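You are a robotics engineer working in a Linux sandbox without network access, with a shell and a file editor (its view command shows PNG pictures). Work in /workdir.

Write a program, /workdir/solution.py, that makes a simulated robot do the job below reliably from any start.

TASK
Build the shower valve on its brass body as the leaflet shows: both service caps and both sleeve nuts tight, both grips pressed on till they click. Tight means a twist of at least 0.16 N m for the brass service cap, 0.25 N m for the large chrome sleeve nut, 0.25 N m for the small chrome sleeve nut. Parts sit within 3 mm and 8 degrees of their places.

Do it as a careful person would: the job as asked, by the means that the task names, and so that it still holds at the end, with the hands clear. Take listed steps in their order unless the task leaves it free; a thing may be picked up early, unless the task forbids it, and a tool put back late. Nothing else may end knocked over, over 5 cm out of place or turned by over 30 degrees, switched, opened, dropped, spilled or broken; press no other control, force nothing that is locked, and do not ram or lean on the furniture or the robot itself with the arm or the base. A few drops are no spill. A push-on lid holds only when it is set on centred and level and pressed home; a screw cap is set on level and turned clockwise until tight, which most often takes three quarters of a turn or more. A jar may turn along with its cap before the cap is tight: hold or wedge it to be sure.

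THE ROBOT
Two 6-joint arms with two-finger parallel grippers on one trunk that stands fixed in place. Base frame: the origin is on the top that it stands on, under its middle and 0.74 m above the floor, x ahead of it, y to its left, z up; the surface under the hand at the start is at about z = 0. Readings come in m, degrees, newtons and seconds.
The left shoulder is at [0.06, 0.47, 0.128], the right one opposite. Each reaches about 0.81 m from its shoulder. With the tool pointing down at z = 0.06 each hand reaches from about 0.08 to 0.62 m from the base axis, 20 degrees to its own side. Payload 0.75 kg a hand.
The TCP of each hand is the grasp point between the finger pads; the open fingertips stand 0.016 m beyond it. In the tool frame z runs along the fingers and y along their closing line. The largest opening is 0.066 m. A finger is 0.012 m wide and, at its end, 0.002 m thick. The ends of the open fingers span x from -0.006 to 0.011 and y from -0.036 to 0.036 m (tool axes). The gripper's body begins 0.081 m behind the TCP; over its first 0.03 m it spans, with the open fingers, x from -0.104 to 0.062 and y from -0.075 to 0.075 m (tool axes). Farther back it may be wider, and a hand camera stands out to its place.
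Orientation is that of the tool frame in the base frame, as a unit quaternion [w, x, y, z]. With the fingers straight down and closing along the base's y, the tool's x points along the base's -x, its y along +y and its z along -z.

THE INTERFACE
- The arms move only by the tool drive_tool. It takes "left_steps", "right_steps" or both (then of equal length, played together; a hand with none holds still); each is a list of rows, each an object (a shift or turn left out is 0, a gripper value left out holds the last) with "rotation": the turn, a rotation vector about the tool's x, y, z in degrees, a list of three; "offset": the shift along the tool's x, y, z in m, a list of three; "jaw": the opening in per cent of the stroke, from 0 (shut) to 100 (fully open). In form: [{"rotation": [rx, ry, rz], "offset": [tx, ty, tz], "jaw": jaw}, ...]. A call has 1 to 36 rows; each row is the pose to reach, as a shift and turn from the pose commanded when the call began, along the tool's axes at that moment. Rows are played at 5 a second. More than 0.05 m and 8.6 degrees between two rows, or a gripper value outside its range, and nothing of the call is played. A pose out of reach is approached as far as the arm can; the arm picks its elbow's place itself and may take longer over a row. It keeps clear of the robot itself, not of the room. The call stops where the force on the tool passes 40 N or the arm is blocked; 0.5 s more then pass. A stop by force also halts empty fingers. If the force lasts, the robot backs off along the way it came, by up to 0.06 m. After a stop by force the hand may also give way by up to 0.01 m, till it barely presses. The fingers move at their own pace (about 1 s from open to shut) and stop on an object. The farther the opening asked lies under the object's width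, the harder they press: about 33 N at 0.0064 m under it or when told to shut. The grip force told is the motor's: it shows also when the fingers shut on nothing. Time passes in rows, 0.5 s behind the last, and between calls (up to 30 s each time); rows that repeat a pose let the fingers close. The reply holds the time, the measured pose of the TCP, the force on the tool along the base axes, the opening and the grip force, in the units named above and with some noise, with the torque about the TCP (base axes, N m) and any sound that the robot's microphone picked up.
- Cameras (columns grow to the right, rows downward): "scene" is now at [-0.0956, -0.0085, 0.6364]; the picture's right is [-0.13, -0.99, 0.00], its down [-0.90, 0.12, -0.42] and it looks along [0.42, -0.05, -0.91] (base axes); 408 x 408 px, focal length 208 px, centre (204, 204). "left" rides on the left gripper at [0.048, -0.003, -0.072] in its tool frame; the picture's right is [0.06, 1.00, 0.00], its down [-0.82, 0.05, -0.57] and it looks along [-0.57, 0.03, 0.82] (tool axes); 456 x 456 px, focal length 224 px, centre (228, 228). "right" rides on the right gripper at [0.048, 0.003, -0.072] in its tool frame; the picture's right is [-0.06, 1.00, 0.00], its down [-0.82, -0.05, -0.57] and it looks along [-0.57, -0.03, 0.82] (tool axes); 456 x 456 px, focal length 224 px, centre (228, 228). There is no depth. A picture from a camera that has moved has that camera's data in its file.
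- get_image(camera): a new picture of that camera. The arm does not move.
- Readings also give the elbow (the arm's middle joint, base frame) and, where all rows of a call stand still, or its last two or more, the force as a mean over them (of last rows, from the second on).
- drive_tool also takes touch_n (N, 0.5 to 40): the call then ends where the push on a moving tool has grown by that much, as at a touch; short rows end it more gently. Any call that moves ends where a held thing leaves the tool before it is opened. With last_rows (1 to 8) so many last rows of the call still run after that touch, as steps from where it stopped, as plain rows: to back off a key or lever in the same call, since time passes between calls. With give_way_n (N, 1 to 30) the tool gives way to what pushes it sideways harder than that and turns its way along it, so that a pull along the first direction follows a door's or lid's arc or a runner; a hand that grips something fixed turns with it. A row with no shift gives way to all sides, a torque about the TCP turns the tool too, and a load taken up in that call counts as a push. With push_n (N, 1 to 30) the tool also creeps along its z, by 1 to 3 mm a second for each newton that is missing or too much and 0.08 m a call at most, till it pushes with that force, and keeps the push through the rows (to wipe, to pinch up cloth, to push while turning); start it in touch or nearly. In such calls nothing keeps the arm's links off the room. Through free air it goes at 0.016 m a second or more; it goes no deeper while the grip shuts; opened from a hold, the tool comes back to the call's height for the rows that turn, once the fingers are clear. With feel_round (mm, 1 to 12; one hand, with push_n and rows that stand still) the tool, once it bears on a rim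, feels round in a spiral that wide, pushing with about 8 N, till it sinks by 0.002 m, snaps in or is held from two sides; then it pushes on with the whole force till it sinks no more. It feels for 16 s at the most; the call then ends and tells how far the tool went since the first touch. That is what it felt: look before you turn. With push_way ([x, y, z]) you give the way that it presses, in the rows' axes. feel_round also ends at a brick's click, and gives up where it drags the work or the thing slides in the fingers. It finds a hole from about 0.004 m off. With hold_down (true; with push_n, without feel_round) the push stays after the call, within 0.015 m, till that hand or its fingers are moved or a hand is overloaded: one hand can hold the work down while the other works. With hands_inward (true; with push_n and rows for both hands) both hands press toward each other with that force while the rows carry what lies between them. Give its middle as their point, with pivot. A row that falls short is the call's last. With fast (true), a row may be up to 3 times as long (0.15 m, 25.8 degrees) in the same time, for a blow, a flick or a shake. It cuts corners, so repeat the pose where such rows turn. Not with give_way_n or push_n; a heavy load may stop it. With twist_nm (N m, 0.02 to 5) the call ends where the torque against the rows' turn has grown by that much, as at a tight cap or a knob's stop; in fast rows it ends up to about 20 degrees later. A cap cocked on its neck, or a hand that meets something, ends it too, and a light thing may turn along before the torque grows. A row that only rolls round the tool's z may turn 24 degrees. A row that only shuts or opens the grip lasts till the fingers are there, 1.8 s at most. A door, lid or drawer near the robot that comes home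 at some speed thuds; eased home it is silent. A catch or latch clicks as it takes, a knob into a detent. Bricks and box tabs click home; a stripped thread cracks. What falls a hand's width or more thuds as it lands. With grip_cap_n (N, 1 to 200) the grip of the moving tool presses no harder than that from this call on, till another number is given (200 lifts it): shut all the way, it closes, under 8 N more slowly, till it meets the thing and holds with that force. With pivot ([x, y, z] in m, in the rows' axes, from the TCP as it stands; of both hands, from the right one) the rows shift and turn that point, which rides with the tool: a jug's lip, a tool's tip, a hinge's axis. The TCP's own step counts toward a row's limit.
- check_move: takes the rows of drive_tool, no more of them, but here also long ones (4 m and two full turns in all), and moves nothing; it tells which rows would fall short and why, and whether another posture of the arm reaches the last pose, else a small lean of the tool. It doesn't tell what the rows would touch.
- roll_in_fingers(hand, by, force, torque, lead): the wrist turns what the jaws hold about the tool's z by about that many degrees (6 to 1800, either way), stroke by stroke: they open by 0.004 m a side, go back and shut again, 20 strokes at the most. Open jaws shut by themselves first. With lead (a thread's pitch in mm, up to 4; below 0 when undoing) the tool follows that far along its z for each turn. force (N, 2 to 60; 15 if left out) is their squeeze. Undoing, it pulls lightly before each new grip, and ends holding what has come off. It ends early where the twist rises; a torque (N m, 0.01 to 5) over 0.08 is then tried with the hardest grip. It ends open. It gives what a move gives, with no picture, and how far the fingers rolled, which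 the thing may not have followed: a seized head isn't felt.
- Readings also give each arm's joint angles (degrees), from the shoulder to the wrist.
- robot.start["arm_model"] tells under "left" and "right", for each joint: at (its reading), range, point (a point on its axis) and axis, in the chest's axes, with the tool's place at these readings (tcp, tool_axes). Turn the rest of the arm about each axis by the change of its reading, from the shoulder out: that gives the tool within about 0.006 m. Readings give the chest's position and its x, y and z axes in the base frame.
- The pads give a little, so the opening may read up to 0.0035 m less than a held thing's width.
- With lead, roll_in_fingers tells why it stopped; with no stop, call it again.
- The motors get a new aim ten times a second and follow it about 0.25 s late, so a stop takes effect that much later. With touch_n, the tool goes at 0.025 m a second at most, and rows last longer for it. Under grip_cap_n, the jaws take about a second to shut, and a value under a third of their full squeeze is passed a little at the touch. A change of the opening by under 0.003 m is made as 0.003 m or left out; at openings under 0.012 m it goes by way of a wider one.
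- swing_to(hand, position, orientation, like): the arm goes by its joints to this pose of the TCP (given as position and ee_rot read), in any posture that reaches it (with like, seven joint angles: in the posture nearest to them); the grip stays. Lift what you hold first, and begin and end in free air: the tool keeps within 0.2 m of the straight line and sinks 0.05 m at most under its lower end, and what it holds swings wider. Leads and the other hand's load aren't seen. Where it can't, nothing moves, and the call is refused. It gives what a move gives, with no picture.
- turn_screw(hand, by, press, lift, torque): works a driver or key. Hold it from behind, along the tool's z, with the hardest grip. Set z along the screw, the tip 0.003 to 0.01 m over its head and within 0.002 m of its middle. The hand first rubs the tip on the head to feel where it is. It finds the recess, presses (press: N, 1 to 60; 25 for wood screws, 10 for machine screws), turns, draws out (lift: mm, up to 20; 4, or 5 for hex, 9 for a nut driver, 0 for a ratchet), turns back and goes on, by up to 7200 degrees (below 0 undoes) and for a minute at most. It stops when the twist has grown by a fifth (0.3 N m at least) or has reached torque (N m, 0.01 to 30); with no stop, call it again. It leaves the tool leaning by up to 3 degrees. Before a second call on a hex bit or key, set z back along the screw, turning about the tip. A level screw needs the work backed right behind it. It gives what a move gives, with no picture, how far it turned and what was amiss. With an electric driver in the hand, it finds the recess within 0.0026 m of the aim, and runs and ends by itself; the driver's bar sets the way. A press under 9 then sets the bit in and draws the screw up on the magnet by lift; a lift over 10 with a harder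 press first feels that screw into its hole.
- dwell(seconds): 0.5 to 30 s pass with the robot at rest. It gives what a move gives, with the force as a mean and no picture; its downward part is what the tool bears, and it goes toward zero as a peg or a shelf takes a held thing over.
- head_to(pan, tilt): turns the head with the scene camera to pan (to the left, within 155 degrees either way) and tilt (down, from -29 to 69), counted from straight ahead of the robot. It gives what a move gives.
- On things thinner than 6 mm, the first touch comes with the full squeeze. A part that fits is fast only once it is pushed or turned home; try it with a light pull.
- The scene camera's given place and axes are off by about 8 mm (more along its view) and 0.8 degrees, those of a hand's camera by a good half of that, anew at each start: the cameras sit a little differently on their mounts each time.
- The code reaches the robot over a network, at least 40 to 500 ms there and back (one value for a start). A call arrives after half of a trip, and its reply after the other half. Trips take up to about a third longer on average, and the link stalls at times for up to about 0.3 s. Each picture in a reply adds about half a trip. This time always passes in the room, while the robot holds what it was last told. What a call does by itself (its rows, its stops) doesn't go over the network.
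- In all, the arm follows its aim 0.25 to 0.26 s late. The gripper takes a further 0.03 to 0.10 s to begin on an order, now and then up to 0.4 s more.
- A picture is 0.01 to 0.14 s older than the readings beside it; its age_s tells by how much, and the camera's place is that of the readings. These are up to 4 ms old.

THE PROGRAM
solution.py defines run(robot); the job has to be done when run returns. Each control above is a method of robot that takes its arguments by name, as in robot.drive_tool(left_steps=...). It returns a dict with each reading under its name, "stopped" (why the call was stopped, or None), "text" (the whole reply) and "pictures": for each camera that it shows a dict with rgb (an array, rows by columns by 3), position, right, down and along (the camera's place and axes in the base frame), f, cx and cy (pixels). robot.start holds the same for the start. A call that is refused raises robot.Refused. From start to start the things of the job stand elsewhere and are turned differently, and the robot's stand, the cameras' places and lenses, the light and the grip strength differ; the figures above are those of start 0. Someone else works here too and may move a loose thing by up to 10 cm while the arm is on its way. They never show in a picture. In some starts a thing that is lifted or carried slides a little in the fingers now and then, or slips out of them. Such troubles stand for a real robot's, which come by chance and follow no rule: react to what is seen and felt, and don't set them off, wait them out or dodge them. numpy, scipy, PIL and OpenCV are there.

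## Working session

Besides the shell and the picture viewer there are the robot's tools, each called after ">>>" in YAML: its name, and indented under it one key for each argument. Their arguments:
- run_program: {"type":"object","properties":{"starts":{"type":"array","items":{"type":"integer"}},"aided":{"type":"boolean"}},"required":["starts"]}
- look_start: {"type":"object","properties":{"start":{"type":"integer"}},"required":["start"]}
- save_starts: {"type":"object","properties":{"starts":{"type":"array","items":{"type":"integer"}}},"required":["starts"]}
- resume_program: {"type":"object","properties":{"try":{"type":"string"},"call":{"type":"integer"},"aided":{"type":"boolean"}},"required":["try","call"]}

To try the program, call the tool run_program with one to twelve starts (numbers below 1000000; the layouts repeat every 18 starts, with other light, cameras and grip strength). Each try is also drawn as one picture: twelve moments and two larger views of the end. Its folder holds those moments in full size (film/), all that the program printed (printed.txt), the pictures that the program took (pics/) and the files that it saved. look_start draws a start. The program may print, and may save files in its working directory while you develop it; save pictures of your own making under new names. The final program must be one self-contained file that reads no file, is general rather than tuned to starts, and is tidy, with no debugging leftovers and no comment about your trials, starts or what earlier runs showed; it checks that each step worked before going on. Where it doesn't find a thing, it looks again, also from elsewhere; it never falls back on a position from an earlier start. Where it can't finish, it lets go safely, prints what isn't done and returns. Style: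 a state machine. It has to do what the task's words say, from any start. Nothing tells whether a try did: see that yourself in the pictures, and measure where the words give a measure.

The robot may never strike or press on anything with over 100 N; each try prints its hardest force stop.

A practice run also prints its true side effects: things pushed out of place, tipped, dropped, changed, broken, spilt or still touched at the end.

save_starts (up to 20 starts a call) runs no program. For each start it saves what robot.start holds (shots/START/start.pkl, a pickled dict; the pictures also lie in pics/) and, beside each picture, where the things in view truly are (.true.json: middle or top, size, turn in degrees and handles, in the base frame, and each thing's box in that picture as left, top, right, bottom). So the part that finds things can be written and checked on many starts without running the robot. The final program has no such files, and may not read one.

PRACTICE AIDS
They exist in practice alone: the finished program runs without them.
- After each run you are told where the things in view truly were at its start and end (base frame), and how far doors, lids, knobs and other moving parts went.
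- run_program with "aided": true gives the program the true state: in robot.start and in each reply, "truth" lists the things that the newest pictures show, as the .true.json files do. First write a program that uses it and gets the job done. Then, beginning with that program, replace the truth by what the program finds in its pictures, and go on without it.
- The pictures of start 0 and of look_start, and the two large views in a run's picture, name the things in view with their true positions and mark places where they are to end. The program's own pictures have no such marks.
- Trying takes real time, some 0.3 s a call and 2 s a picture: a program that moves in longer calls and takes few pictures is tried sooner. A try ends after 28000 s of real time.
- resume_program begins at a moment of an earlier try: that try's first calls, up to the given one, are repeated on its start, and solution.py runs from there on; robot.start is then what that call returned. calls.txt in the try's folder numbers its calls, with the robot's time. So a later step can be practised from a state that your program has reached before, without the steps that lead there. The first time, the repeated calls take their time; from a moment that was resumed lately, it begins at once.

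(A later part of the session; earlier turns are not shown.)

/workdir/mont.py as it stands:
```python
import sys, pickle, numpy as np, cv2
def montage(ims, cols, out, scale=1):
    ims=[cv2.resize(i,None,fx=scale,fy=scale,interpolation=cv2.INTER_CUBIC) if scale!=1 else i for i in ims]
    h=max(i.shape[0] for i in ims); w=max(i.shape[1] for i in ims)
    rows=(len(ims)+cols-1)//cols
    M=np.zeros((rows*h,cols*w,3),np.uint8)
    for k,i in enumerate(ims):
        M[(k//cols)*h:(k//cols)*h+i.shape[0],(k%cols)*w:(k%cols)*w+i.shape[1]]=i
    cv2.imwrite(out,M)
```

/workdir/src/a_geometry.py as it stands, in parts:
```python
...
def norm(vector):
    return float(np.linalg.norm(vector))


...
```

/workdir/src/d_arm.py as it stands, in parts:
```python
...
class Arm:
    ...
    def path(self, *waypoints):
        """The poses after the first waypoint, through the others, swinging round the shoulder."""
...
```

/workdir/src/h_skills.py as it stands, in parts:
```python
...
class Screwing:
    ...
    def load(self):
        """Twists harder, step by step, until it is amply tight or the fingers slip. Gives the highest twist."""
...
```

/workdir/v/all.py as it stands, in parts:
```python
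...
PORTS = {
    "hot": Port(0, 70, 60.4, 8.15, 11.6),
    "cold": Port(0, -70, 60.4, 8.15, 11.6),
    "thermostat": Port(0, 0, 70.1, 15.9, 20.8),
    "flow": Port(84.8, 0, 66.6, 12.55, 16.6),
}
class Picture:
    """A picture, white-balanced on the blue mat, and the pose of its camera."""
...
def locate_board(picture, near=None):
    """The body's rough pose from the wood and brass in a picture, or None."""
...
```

```bash
cd /workdir && cat lib.py && cat src/i_job.py
```

```text
import glob,sys
from mont import montage
for f in sorted(glob.glob('/workdir/src/[a-z]_*.py')): exec(compile(open(f).read(),f,'exec'))
exec(open('/workdir/src/dev_base.py').read())
def bgr(p): 
    r=p['rgb'] if isinstance(p,dict) else p.rgb
    return np.ascontiguousarray(np.clip(r,0,255).astype(np.uint8)[...,::-1])
def crop(p,point,half,scale,camera=None):
    c=p.project(np.array(point,float),camera); 
    M=np.array([[scale,0,(half-c[0])*scale],[0,scale,(half-c[1])*scale]])
    im=cv2.warpAffine(bgr(p),M,(2*half*scale,2*half*scale),flags=cv2.INTER_CUBIC)
    return im,(lambda px:np.asarray(px)@M[:,:2].T+M[:,2])
def dots(im,px,col=(0,255,255),r=1):
    for q in np.asarray(px).reshape(-1,2):
        if np.isfinite(q).all() and abs(q).max()<1e4: cv2.circle(im,(int(q[0]*16),int(q[1]*16)),int(r*16),col,-1,cv2.LINE_AA,4)
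def show_fit(p,kind,part,half=60,scale=4,flip=True,found=True):
    im,f=crop(p,apply(part,[0,0,kind.height/2]),half,scale)
    im=cv2.convertScaleAbs(im,alpha=1.3)
    pts,px,nn,cc=part_edges(p,Part(kind,part)); dots(im,f(px),(0,255,255),1)
    if found: e=find_edges(p,Part(kind,part),2); dots(im,f(e[1][e[3]]),(255,0,255),1)
    return np.ascontiguousarray(im[::-1,::-1]) if flip else im
class FakeRobot:
    def __init__(s,n): s.start=pickle.load(open(f'/workdir/shots/{n}/start.pkl','rb'))


# --------------------------------------------------------------------------
# The job as a state machine. Each state does its work and names the next.
# --------------------------------------------------------------------------

MAX_SETBACKS, MAX_SEARCHES, MAX_DETOURS = 25, 3, 30
LOOK_HEIGHT = TALLEST_LOOSE + 12 * MM
PAD = np.array([PAD_X, 0, 10 * MM])
GRASP_PLAY = np.array([4, 3, 2.5]) * MM
SEAT_PLAY = 3 * MM
SLIDING_FORCE = 10
FINGERTIPS = TIP_CORNERS.mean(0)


class Job(Cell):
    """The steps that are left, and what is known of the first of them.

    Its part is called part while it is loose, held while it is in the hand and placed once it is on its port.
    It is felt if the hand felt it go on, and home if it needs no more pressing. Parts of a disturbed kind have
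    been moved or dropped, and may lie any way round.
    """

    def __init__(self, robot):
        super().__init__(robot)
        self.steps = [(KINDS[name], port) for name, port in LEAFLET_STEPS]
        self.arm = self.part = self.grip = self.held = None
        self.disturbed = set()
        self.begin_step()

    def begin_step(self):
        self.setbacks = self.searches = self.detours = 0
        self.failures = Counter()
        self.last_place = self.placed = None
        self.relay = self.felt = self.home = False
        self.turned = 0.0
        self.scene.least_gap = TIGHT_GAP

    @property
    def kind(self):
        return self.steps[0][0]

    @property
    def port(self):
        return self.steps[0][1]

    @property
    def handling(self):
        return HANDLING[self.kind.name]

    def run(self):
        state = self.survey
        while state is not None:
            try:
                state = state()
            except (Trouble, self.robot.Refused) as trouble:
                print(f"{state.__name__} ({self.kind.name if self.steps else 'end'}): {trouble}")
                self.setbacks += 1
                going_on = self.steps and self.setbacks <= MAX_SETBACKS and self.searches < MAX_SEARCHES
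                state = self.recover if going_on else self.give_up

    def rise(self, height):
        """Takes the working hand straight up until its fingertips are at a height."""
        arm = self.active
        if above(arm.tool, height)[2, 3] > arm.tool[2, 3] + 2 * MM:
            arm.go(line(arm.tool, arm.lifted(arm.tool, height), 6 * MM))

    # ---- finding

    def survey(self):
        """Finds the body, calibrates both arms on it and looks over the whole table."""
        self.find_body()
        shots = [(arm, picture) for arm in self.arms for picture in [*self.calibrate(arm), *self.sweep(arm)]]
        self.calibration.refine()
        scene, pictures = self.scene, [picture for _, picture in shots]
        scene.body = self.calibration.body
        for arm, picture in shots:
            arm.place_camera(picture)
        leaflet = locate_leaflet(pictures, scene.leaflet, (35 * MM, 35 * MM, 4 * DEG))
        scene.leaflet = scene.leaflet if leaflet is None else leaflet
        scene.take_in(pictures)
        self.arm = self.active
        return self.choose

    def wanted(self):
        return [part for part in self.scene.loose if part.kind is self.kind and part.belief > LIKELY]

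    def choose(self):
        """Picks the part, the hand and the grip for the step."""
        plans = [(*plan_fetch(self.scene, part, self.port, self.failures), part) for part in self.wanted()]
        if not plans:
            return self.search
        _, arm, grip, self.relay, self.part = min(plans, key=lambda plan: min(plan[0], 999) - 100 * plan[4].belief)
        self.last_place = self.part.middle
        if not self.part.studied and (arm is None or self.kind in self.disturbed or not self.scene.on_mat(self.part)):
            self.study(self.part.middle)
            return self.choose
        if arm is None:
            self.scene.least_gap = max(self.scene.least_gap - MM, -3 * MM)
            raise Trouble("no hand can take it")
        self.arm, self.grip = arm, grip
        return self.approach

    def search(self):
        """Looks for a part where it was last, and then everywhere."""
        if self.last_place is not None:
            self.study(self.last_place * [1, 1, 0])
        pictures = self.look_round(self.searches)
        while not self.wanted():
            picture = next(pictures, None)
            if picture is None:
                self.searches += 1
                doubtful = [part for part in self.scene.loose if part.kind is self.kind]
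                self.last_place = doubtful[0].middle if doubtful else self.last_place
                raise Trouble("it was not found")
            self.scene.take_in([picture], self.kind)
        return self.choose

    def study(self, place):
        """Looks at a place from several sides, to learn what lies there and how."""
        self.detour()
        self.disturbed.add(self.kind)
        pictures = self.look_at(place)
        self.scene.take_in(pictures, self.kind)
        for part in self.scene.loose:
            if part.kind is self.kind and norm((part.middle - place)[:2]) < 50 * MM:
                self.scene.refine(pictures, part)

    def detour(self):
        self.detours += 1
        if self.detours > MAX_DETOURS:
            raise Trouble("it has taken too many looks and moves")

    def confirm(self):
        """Looks at the chosen part from near and takes its place from that picture."""
        scene, picture = self.scene, self.look(self.arm)
        seen = examine(picture, self.part)
        scene.take_in([picture], None if seen and seen.score > SURE else self.kind)
        same = [part for part in scene.loose if part.repeats(seen or self.part)]
        if seen is None or seen.score < UNLIKE or not same:
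            self.part.studied = False
            self.disturbed.add(self.kind)
            raise Trouble("it is not where it was")
        self.part = same[0]
        self.part.pose = seen.pose

    # ---- fetching

    def stance(self):
        tool = pick_stance(self.scene, self.arm, self.part, self.grip)[1]
        if tool is None:
            raise Trouble("there is no room to take it")
        return tool

    def approach(self):
        """Brings the hand over the part."""
        self.failures[self.grip] += 1
        self.travel(self.arm, self.arm.lifted(self.stance(), max(LOOK_HEIGHT, self.part.top + HOVER_GAP)))
        self.confirm()
        return self.grasp

    def grasp(self):
        """Lowers the fingers round the part, checks in a picture that it is between them, grips and lifts it."""
        arm, grip, tool = self.arm, self.grip, self.stance()
        hover, middle = above(tool, self.part.top + HOVER_GAP), self.part.middle
        arm.jaw = grip.opening
        arm.go(eased([arm.tool] + arm.path(arm.tool, hover)))
        arm.creep(hover, tool, legs=4)
        self.confirm()
        tool[:3, 3] += self.part.middle - middle
        miss = apply(inverse(arm.tool) @ tool, PAD) - PAD
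        if (np.abs(miss) > GRASP_PLAY).any():
            self.failures[grip.opening] += 1
            raise Trouble(f"the fingers are {norm(miss) / MM:.0f} mm off")
        arm.set_jaw(0)
        if not grip.holds(arm):
            raise Trouble("the fingers did not close on it")
        self.scene.remove(self.part)
        offset = difference(inverse(arm.tool) @ tool, pose()) * [1, 0, 1, 0, 1, 0]
        self.held = Part(self.kind, nudged(pose(), offset) @ inverse(grip.tool))
        self.failures[grip] -= 1
        self.rise(max(self.part.top, self.part.top - self.part.bottom + self.scene.floor(middle)) + HOVER_GAP)
        return self.put_down if self.relay else self.carry

    def put_down(self):
        """Puts the held part on the mat, as nearly upright as the grip allows, to take it anew."""
        arm, held, put = self.arm, self.held, self.grip.put
        tool = plan_relay(self.scene, arm, held, self.grip, self.port)
        if tool is None:
            raise Trouble("there is no room to put it down")
        self.travel(arm, arm.lifted(tool, LOOK_HEIGHT + put.middle[2]), held)
        start, end = raised(tool, 25 * MM), raised(tool, 7 * MM)
        arm.go(eased([arm.tool] + arm.path(arm.tool, start)))
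        arm.creep(start, end, held.middle)
        descent = Descent(arm, end, held.middle)
        descent.sink(put.middle[2] - 8 * MM, LIGHT_FORCE)
        self.let_go(descent)
        axis = (arm.tool @ held.pose)[:3, 2]
        frame = pose(descent.place * [1, 1, 0], rot_z(np.arctan2(axis[1], axis[0])))
        part = Part(self.kind, frame @ self.kind.resting(self.kind.tilts[put.way]))
        self.scene.add(part)
        self.rise(put.top + HOVER_GAP)
        self.detour()
        return self.choose

    def let_go(self, descent):
        descent.ease()
        self.arm.set_jaw(self.grip.opening)
        self.held = None

    def carry(self):
        """Brings the held part over its port."""
        tool = port_stance(self.scene, self.arm, self.port, self.grip, self.held)[1]
        if tool is None:
            self.failures[self.grip] += 1
            return self.put_down
        self.travel(self.arm, raised(tool, stack_top(self.scene, self.port) + 16 * MM - self.handling.rest), self.held)
        return self.set_on

    # ---- fitting

    def sight_port(self):
        """A picture, and the port's pose in it as the working arm reckons poses."""
        picture = self.look(self.arm)
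        return picture, self.arm.tool @ picture.mount @ inverse(picture.camera) @ self.scene.port(self.port)

    def clicked(self):
        return self.handling.clicks and "snap" in self.arm.heard

    def set_on(self):
        """Lowers the held part into or onto its port and presses it in as far as it goes."""
        arm, handling, foot = self.arm, self.handling, self.held.pose[:3, 3]
        port = self.sight_port()[1]
        start, end = (carrying(arm.tool, self.held, raised(port, height))
                      for height in (stack_top(self.scene, self.port) + 16 * MM, handling.touch + 4.5 * MM))
        self.placed = Part(self.kind, raised(self.scene.port(self.port), handling.safe))
        arm.heard, self.turned = "", 0.0
        arm.creep(start, end, foot, legs=5)
        descent = Descent(arm, end, foot)
        descent.enter(handling.entered)
        descent.sink(handling.rest - 8 * MM, handling.push_force, self.clicked)
        if not self.grip.holds(arm):
            raise Trouble("it left the fingers")
        if descent.height > handling.safe:
            raise Trouble("it caught on the rim")
        self.felt = True
        self.home = self.clicked() or handling.push_force < SLIDING_FORCE and descent.height < handling.seat + SEAT_PLAY
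        self.placed.pose[2, 3] = min(max(descent.height, handling.rest) + 4 * MM, handling.safe)
        self.let_go(descent)
        self.rise(self.placed.top + HOVER_GAP)
        return self.inspect

    def inspect(self):
        """Checks in a picture, and if in doubt in several, that the part is on its port."""
        def shows(picture):
            heights = np.arange(self.handling.seat - 2 * MM, self.handling.touch, 2 * MM)
            return self.scene.shows_on_port(picture, self.port, self.kind, heights)

        if shows(self.look(self.active)) < LIKELY:
            scores = sorted(shows(picture) for picture in self.look_at(self.placed.middle))
            if np.mean(scores[-2:] or [0]) < (-UNLIKE if self.felt else LIKELY):
                self.last_place, self.placed = self.placed.middle, None
                print(f"{self.kind.name}: it is not on its port")
                return self.search
        if self.handling.torque:
            return self.tighten
        return self.next_step if self.home else self.press

    def come_onto(self, tool, opening, point):
        """Brings the empty hand down into a pose on the placed part. Gives that pose, corrected by sight."""
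        arm, top = self.arm, max(self.placed.top, stack_top(self.scene, self.port)) + HOVER_GAP
        self.travel(arm, arm.lifted(tool, top), jaw=opening)
        tool = nudged(tool, np.r_[(self.sight_port()[1] - self.scene.port(self.port))[:3, 3], 0, 0, 0])
        arm.creep(above(tool, top), tool, point, legs=5)
        return tool

    def press(self):
        """Presses the placed part home with the fingertips."""
        handling, part = self.handling, self.placed
        tips = part.pose @ pose((handling.push_height + 3 * MM) * UP, rot_y(np.pi))
        tools = [frame @ pose(-FINGERTIPS) for frame in all_round(tips)]
        stances = [(*best_stance(self.scene, arm, tools, handling.push_opening, part.top + HOVER_GAP, [self.port]), arm)
                   for arm in self.arms]
        _, tool, self.arm = min(stances, key=lambda stance: stance[0])
        if tool is None:
            raise Trouble("there is no room to press it")
        self.arm.heard = ""
        descent = Descent(self.arm, self.come_onto(tool, handling.push_opening, FINGERTIPS), FINGERTIPS)
        seated = handling.seat + handling.push_height

        def firmly_seated():
            return descent.height < seated + MM and descent.force > SLIDING_FORCE

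        enough = self.clicked if handling.clicks else firmly_seated
        descent.sink(seated - 8 * MM, handling.push_force + 3, enough, FIRM_READING)
        proud = descent.height - seated
        descent.ease()
        self.rise(part.top + HOVER_GAP)
        if not (self.clicked() if handling.clicks else abs(proud) < SEAT_PLAY):
            raise Trouble(f"it is not home, and stands {proud / MM:.1f} mm above its seat")
        self.home = True
        return self.inspect

    def tighten(self):
        """Screws the placed cap or nut down until it is tight."""
        handling = self.handling
        height = handling.rest - Screwing.lead(self.turned) + handling.tip + FINGERTIP
        place = self.placed.pose[:3, 3] * [1, 1, 0] + height * UP
        arm = self.arm = min(self.arms, key=lambda arm: arm.radius(place))
        opening = min(handling.width + 2 * FINGER_GAP, FULL_OPENING)
        tool = self.come_onto(arm.facing(place, -ROLL_LIMIT), opening, np.zeros(3))
        screwing = Screwing(arm, tool[:3, 3], handling, self.turned)
        try:
            twist = screwing.tighten()
        finally:
            self.turned = screwing.turned
        self.rise(self.placed.top + HOVER_GAP)
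        print(f"{self.kind.name}: tight with {twist:.2f} N m after {self.turned / DEG:.0f} degrees")
        return self.next_step

    def next_step(self):
        """Books the part as fitted."""
        self.placed.pose[2, 3] = self.handling.seat
        self.scene.stacks[self.port].append(self.placed)
        self.scene.unfitted[self.kind] -= 1
        self.steps.pop(0)
        self.begin_step()
        return self.choose if self.steps else self.finish

    def finish(self):
        """Takes the hands clear of the valve."""
        self.park()
        print("The valve is built.")

    # ---- setbacks

    def recover(self):
        """Gets the hand clear and goes on from where the part is now."""
        arm, self.felt = self.active, False
        if self.arm is None:
            return self.survey
        holding = self.held is not None and self.grip.holds(self.arm)
        lost = self.held is not None and not holding
        if lost:
            self.last_place, self.held = self.arm.tool[:3, 3], None
            port = raised(self.scene.port(self.port), self.handling.safe)
            if norm((port[:3, 3] - self.last_place)[:2]) < 25 * MM:
                self.placed = Part(self.kind, port)
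        if arm is not None:
            if not holding and arm.jaw == 0:
                arm.set_jaw(min(max(self.grip.opening, arm.opening + FINGER_GAP), FULL_OPENING))
            self.rise(LOOK_HEIGHT if self.placed is None else self.placed.top + HOVER_GAP + holding * self.handling.tip)
        if holding:
            relay, self.placed = self.relay or self.placed is not None, None
            return self.put_down if relay else self.carry
        if self.placed is None:
            return self.search if lost else self.choose
        self.failures[self.placed] += 1
        return self.inspect if self.failures[self.placed] < 3 else self.take_off

    def take_off(self):
        """Counts a part that will not go home as loose again, so that it is fetched anew."""
        part, self.placed, self.home = self.placed, None, False
        part.studied = True
        self.scene.add(part)
        return self.choose

    def give_up(self):
        """Puts down what is held, clears the hands and tells what is not done."""
        with suppress(Trouble, self.robot.Refused):
            if self.held is not None and self.grip.holds(self.arm):
                self.put_down()
        with suppress(Trouble, self.robot.Refused):
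            if self.held is not None:
                descent = Descent(self.arm, self.arm.tool, self.held.middle)
                descent.sink(0, LIGHT_FORCE)
                self.let_go(descent)
            if self.active is not None:
                self.rise(LOOK_HEIGHT + 60 * MM)
            self.park()
        print("Not done:", ", ".join(f"{kind.name} ({port} port)" for kind, port in self.steps) or "clearing the hands")


def run(robot):
    Job(robot).run()
```

```bash
cd /workdir && cat > hid.py <<'EOF'
# the program's own pictures of the hidden parts, just after each was let go: RUNGLOB
from lib import *
import json
def pic(f): return Picture(dict(json.load(open(f)),rgb=cv2.imread(f[:-4]+'png')[...,::-1]))
ims=[]
for run in sorted(glob.glob('runs/'+sys.argv[1])):
    f=sorted(glob.glob(run+'/pics/*_scene.json'))[1]
    b=locate_board(pic(f))[:3,3]
    b=np.r_[np.round((b[:2]-[0.005,0])/0.05)*0.05+[0.005,0],0]
    seq={n:[] for n in PORTS}
    files=sorted(glob.glob(run+'/pics/*t.json'),key=lambda f:int(os.path.basename(f).split('_')[0]))
    for f in files[30:]:
        d=json.load(open(f)); c=np.array(d['position']); tip=c+0.11*np.array(d['along'])
        n=min(PORTS,key=lambda n:norm((tip-b-PORTS[n].place)[:2]))
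        if norm((tip-b-PORTS[n].place)[:2])<0.05 and 0.06<tip[2]<0.19: seq[n].append(f)
    print(run[-3:],len(files),{n:[os.path.basename(f).split('_')[0] for f in v] for n,v in seq.items()})
EOF
python3 hid.py '029_*'
```

```text
200 90 {'hot': ['091', '113', '162', '183', '185', '232', '248', '251'], 'cold': ['127', '149', '196', '219', '299', '319', '323'], 'thermostat': ['371', '401', '403', '418', '491', '512', '515', '632', '654', '656', '670', '683', '704'], 'flow': ['432', '462', '465', '478', '562', '582', '585', '716', '735']}
201 90 {'hot': ['088', '109', '157', '177', '225', '241', '244'], 'cold': ['123', '143', '191', '212', '291', '306', '311'], 'thermostat': ['367', '400', '403', '416', '486', '509', '513', '629', '650', '652', '665', '679', '700'], 'flow': ['429', '456', '460', '472', '560', '581', '585', '712', '731']}
202 101 {'hot': ['087', '112', '185', '208', '256', '273', '275'], 'cold': ['152', '172', '221', '243', '331', '347', '352'], 'thermostat': ['399', '425', '429', '442', '514', '536', '539', '656', '677', '679', '692', '706', '724'], 'flow': ['122', '133', '456', '485', '488', '500', '586', '606', '610', '738', '760']}
203 88 {'hot': ['156', '176', '225', '242', '245'], 'cold': ['122', '142', '190', '212', '294', '308', '313'], 'thermostat': ['364', '395', '398', '411', '476', '497', '499', '614', '633', '636', '650', '662', '681'], 'flow': ['425', '448', '452', '463', '544', '564', '566', '693', '714']}
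204 107 {'hot': ['090', '114', '164', '186', '232', '248', '251', '579'], 'cold': ['128', '150', '200', '219', '299', '313', '316', '574'], 'thermostat': ['389', '416', '418', '431', '547', '570', '584', '723', '742', '744', '758', '795', '814'], 'flow': ['469', '493', '496', '508', '581', '656', '675', '677', '851', '871']}
205 106 {'hot': ['111', '134', '193', '216', '264', '279', '281'], 'cold': ['160', '180', '230', '250', '328', '342', '347'], 'thermostat': ['392', '419', '423', '435', '523', '553', '556', '702', '722', '724', '737', '751', '770'], 'flow': ['473', '496', '498', '510', '603', '628', '631', '782', '803']}
206 112 {'hot': ['088', '111', '160', '182', '227', '243', '245'], 'cold': ['125', '147', '195', '214', '295', '310', '313'], 'thermostat': ['394', '422', '424', '436', '535', '558', '560', '703', '723', '725', '739', '774', '793'], 'flow': ['483', '508', '510', '522', '632', '653', '655', '841', '861']}
207 92 {'hot': ['091', '114', '164', '185', '233', '252', '254'], 'cold': ['128', '150', '199', '220', '305', '326', '331'], 'thermostat': ['379', '406', '409', '422', '489', '509', '512', '654', '676', '678', '692', '707', '727'], 'flow': ['436', '460', '463', '476', '583', '606', '608', '740', '758']}
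208 105 {'hot': ['090', '112', '222', '243', '295', '310', '314'], 'cold': ['184', '207', '257', '281', '366', '381', '383'], 'thermostat': ['429', '458', '460', '473', '535', '558', '560', '700', '721', '723', '736', '738', '748', '767'], 'flow': ['486', '508', '511', '523', '606', '628', '630', '779', '799']}
209 98 {'hot': ['091', '115', '163', '185', '238', '255', '257'], 'cold': ['129', '149', '200', '223', '305', '320', '325'], 'thermostat': ['373', '398', '401', '414', '486', '522', '525', '640', '659', '661', '673', '686', '705'], 'flow': ['427', '454', '458', '472', '572', '591', '594', '754', '773']}
210 96 {'hot': ['089', '113', '163', '184', '234', '250', '252'], 'cold': ['128', '148', '198', '220', '325', '340', '342'], 'thermostat': ['403', '430', '433', '445', '510', '537', '539', '655', '676', '679', '692', '705', '723'], 'flow': ['457', '482', '484', '498', '585', '607', '609', '735', '755']}
211 101 {'hot': ['110', '170', '192', '242', '258', '261'], 'cold': ['125', '155', '206', '228', '339', '357', '359'], 'thermostat': ['405', '432', '434', '446', '512', '532', '534', '677', '705', '708', '721', '734', '752'], 'flow': ['459', '485', '487', '499', '608', '627', '629', '764', '786']}
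```

```bash
cd /workdir && python3 - <<'EOF'
s=open('hid.py').read()
s=s[:s.index("    print(run[-3:]")]
s+='''    num=lambda f:int(os.path.basename(f).split('_')[0])
    t0=num(seq['thermostat'][0]); t3=num(seq['thermostat'][3])
    for n in ('hot','cold'): seq[n]=[f for f in seq[n] if num(f)<t0]
    seq['flow']=[f for f in seq['flow'] if num(f)>t3]
    for n,i in (('hot',-6),('cold',-6),('hot',-4),('cold',-4),('thermostat',3),('flow',3)):
        f=seq[n][i]; im=cv2.imread(f[:-4]+'png')[200:400,128:328]
        im=np.ascontiguousarray(cv2.convertScaleAbs(cv2.resize(im,(160,160),interpolation=cv2.INTER_AREA),alpha=1.4)[::-1,::-1])
        cv2.putText(im,f'{run[-3:]} {n[:4]} {num(f)}',(2,10),0,0.38,(0,255,255)); ims.append(im)
montage(ims[:36],6,'v/a.png')
if ims[36:]: montage(ims[36:],6,'v/b.png')
'''
open('hid.py','w').write(s)
EOF
python3 hid.py '029_*'
```

```text
Traceback (most recent call last):
  File "/workdir/hid.py", line 21, in <module>
    f=seq[n][i]; im=cv2.imread(f[:-4]+'png')[200:400,128:328]
      ~~~~~~^^^
IndexError: list index out of range
```

```bash
cd /workdir && sed -i 's/for f in files\[30:\]:/for f in files[24:]:/' hid.py && python3 hid.py '029_*' && echo ok
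```

```text
Traceback (most recent call last):
  File "/workdir/hid.py", line 21, in <module>
    f=seq[n][i]; im=cv2.imread(f[:-4]+'png')[200:400,128:328]
      ~~~~~~^^^
IndexError: list index out of range
```

```bash
cd /workdir && python3 - <<'EOF'
s=open('hid.py').read()
s=s.replace("    for n,i in (('hot',-6)","    print(run[-3:],{n:[num(f) for f in v] for n,v in seq.items()})\n    for n,i in (('hot',-6)")
open('hid.py','w').write(s)
EOF
python3 hid.py '029_*' 2>&1 | tail -8; ls runs/029_start203/pics | grep json | tr '\n' ' '
```

```text
207 {'hot': [91, 114, 164, 185, 233, 252, 254], 'cold': [128, 150, 199, 220, 305, 326, 331], 'thermostat': [379, 406, 409, 422, 489, 509, 512, 654, 676, 678, 692, 707, 727], 'flow': [436, 460, 463, 476, 583, 606, 608, 740, 758]}
208 {'hot': [90, 112, 222, 243, 295, 310, 314], 'cold': [184, 207, 257, 281, 366, 381, 383], 'thermostat': [429, 458, 460, 473, 535, 558, 560, 700, 721, 723, 736, 738, 748, 767], 'flow': [486, 508, 511, 523, 606, 628, 630, 779, 799]}
209 {'hot': [], 'cold': [], 'thermostat': [79, 373, 398, 401, 414, 486, 522, 525, 640, 659, 661, 673, 686, 705], 'flow': [427, 454, 458, 472, 572, 591, 594, 754, 773]}
Traceback (most recent call last):
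  File "/workdir/hid.py", line 22, in <module>
    f=seq[n][i]; im=cv2.imread(f[:-4]+'png')[200:400,128:328]
      ~~~~~~^^^
IndexError: list index out of range
000_left.json 000_right.json 000_scene.json 005_scene.json 008_left.json 010_left.json 013_left.json 016_left.json 018_left.json 021_left.json 023_left.json 026_left.json 028_left.json 031_left.json 033_left.json 036_left.json 040_right.json 042_right.json 045_right.json 048_right.json 050_right.json 053_right.json 055_right.json 058_right.json 060_right.json 063_right.json 065_right.json 068_right.json 072_left.json 079_left.json 084_left.json 108_left.json 111_left.json 117_left.json 122_left.json 142_left.json 145_left.json 151_left.json 156_left.json 176_left.json 179_left.json 185_left.json 190_left.json 212_left.json 214_left.json 221_left.json 225_left.json 242_left.json 245_left.json 283_left.json 289_left.json 294_left.json 308_left.json 313_right.json 353_left.json 359_left.json 364_left.json 395_left.json 398_right.json 411_right.json 414_left.json 420_left.json 425_left.json 448_left.json 452_right.json 463_right.json 465_right.json 471_right.json 476_right.json 497_right.json 499_right.json 534_right.json 540_right.json 544_right.json 564_right.json 566_right.json 604_left.json 610_left.json 614_left.json 633_left.json 636_right.json 650_right.json 652_right.json 658_right.json 662_right.json 681_right.json 683_right.json 689_right.json 693_right.json 714_right.json 
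```

```bash
cd /workdir && sed -i "s/    t0=num(seq\['thermostat'\]\[0\])/    seq['thermostat']=[f for f in seq['thermostat'] if num(f)>340]; t0=num(seq['thermostat'][0])/" hid.py && python3 hid.py '029_*' 2>&1 | cut -c1-150
```

```text
200 {'hot': [91, 113, 162, 183, 185, 232, 248, 251], 'cold': [127, 149, 196, 219, 299, 319, 323], 'thermostat': [371, 401, 403, 418, 491, 512, 515, 63
201 {'hot': [88, 109, 157, 177, 225, 241, 244], 'cold': [123, 143, 191, 212, 291, 306, 311], 'thermostat': [367, 400, 403, 416, 486, 509, 513, 629, 65
202 {'hot': [87, 112, 185, 208, 256, 273, 275], 'cold': [152, 172, 221, 243, 331, 347, 352], 'thermostat': [399, 425, 429, 442, 514, 536, 539, 656, 67
203 {'hot': [84, 108, 156, 176, 225, 242, 245], 'cold': [122, 142, 190, 212, 294, 308, 313], 'thermostat': [364, 395, 398, 411, 476, 497, 499, 614, 63
204 {'hot': [90, 114, 164, 186, 232, 248, 251], 'cold': [128, 150, 200, 219, 299, 313, 316], 'thermostat': [389, 416, 418, 431, 547, 570, 584, 723, 74
205 {'hot': [111, 134, 193, 216, 264, 279, 281], 'cold': [160, 180, 230, 250, 328, 342, 347], 'thermostat': [392, 419, 423, 435, 523, 553, 556, 702, 7
206 {'hot': [88, 111, 160, 182, 227, 243, 245], 'cold': [125, 147, 195, 214, 295, 310, 313], 'thermostat': [394, 422, 424, 436, 535, 558, 560, 703, 72
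207 {'hot': [91, 114, 164, 185, 233, 252, 254], 'cold': [128, 150, 199, 220, 305, 326, 331], 'thermostat': [379, 406, 409, 422, 489, 509, 512, 654, 67
208 {'hot': [90, 112, 222, 243, 295, 310, 314], 'cold': [184, 207, 257, 281, 366, 381, 383], 'thermostat': [429, 458, 460, 473, 535, 558, 560, 700, 72
209 {'hot': [91, 115, 163, 185, 238, 255, 257], 'cold': [129, 149, 200, 223, 305, 320, 325], 'thermostat': [373, 398, 401, 414, 486, 522, 525, 640, 65
210 {'hot': [89, 113, 163, 184, 234, 250, 252], 'cold': [128, 148, 198, 220, 325, 340, 342], 'thermostat': [403, 430, 433, 445, 510, 537, 539, 655, 67
211 {'hot': [89, 110, 170, 192, 242, 258, 261], 'cold': [125, 155, 206, 228, 339, 357, 359], 'thermostat': [405, 432, 434, 446, 512, 532, 534, 677, 70
```

View /workdir/v/a.png

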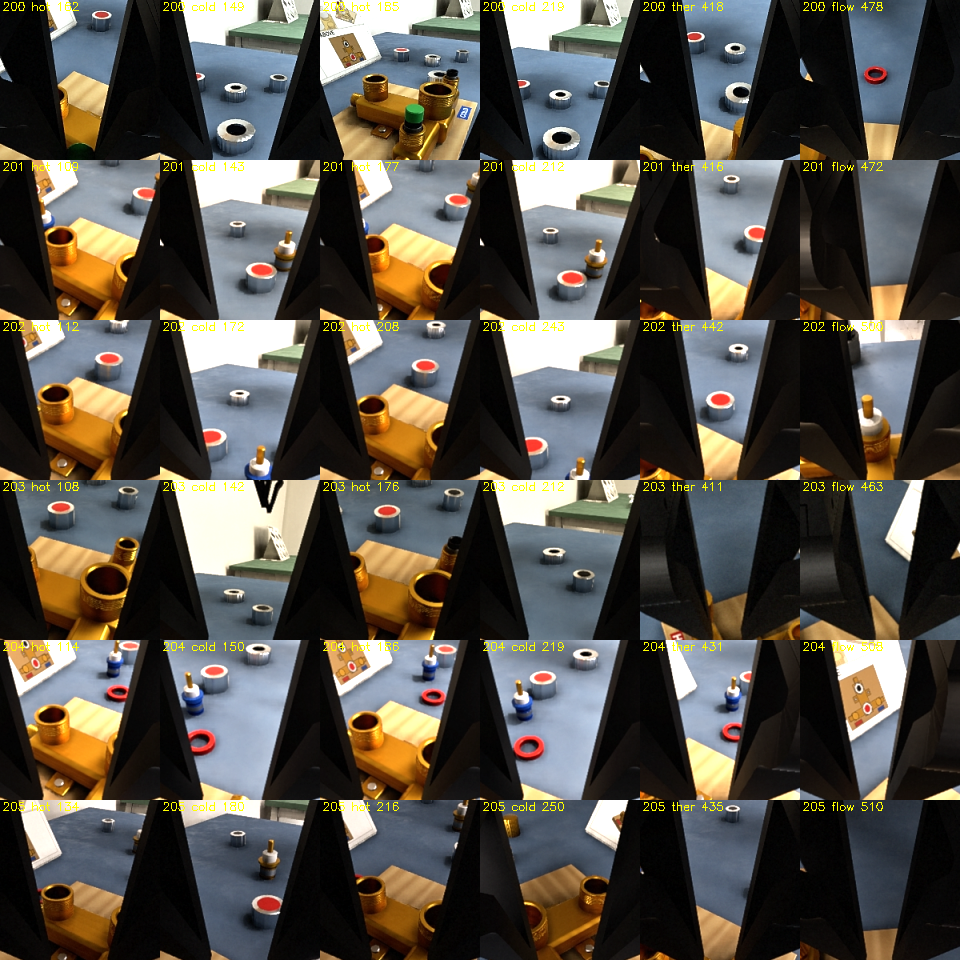

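View /workdir/v/b.png

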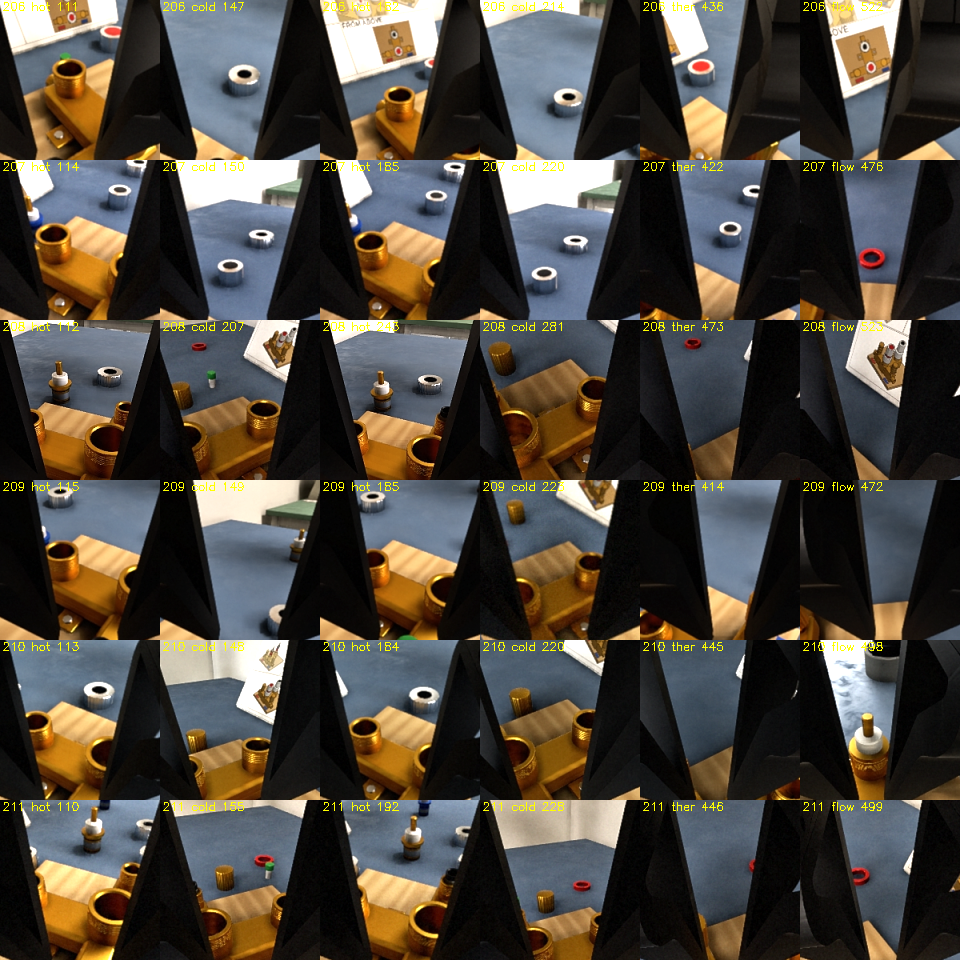

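```bash
cd /workdir && sed -i 's/\[200:400,128:328\]/[95:255,148:308]/' hid.py && python3 hid.py '029_*' >/dev/null 2>&1; echo done
```

```text
done
```

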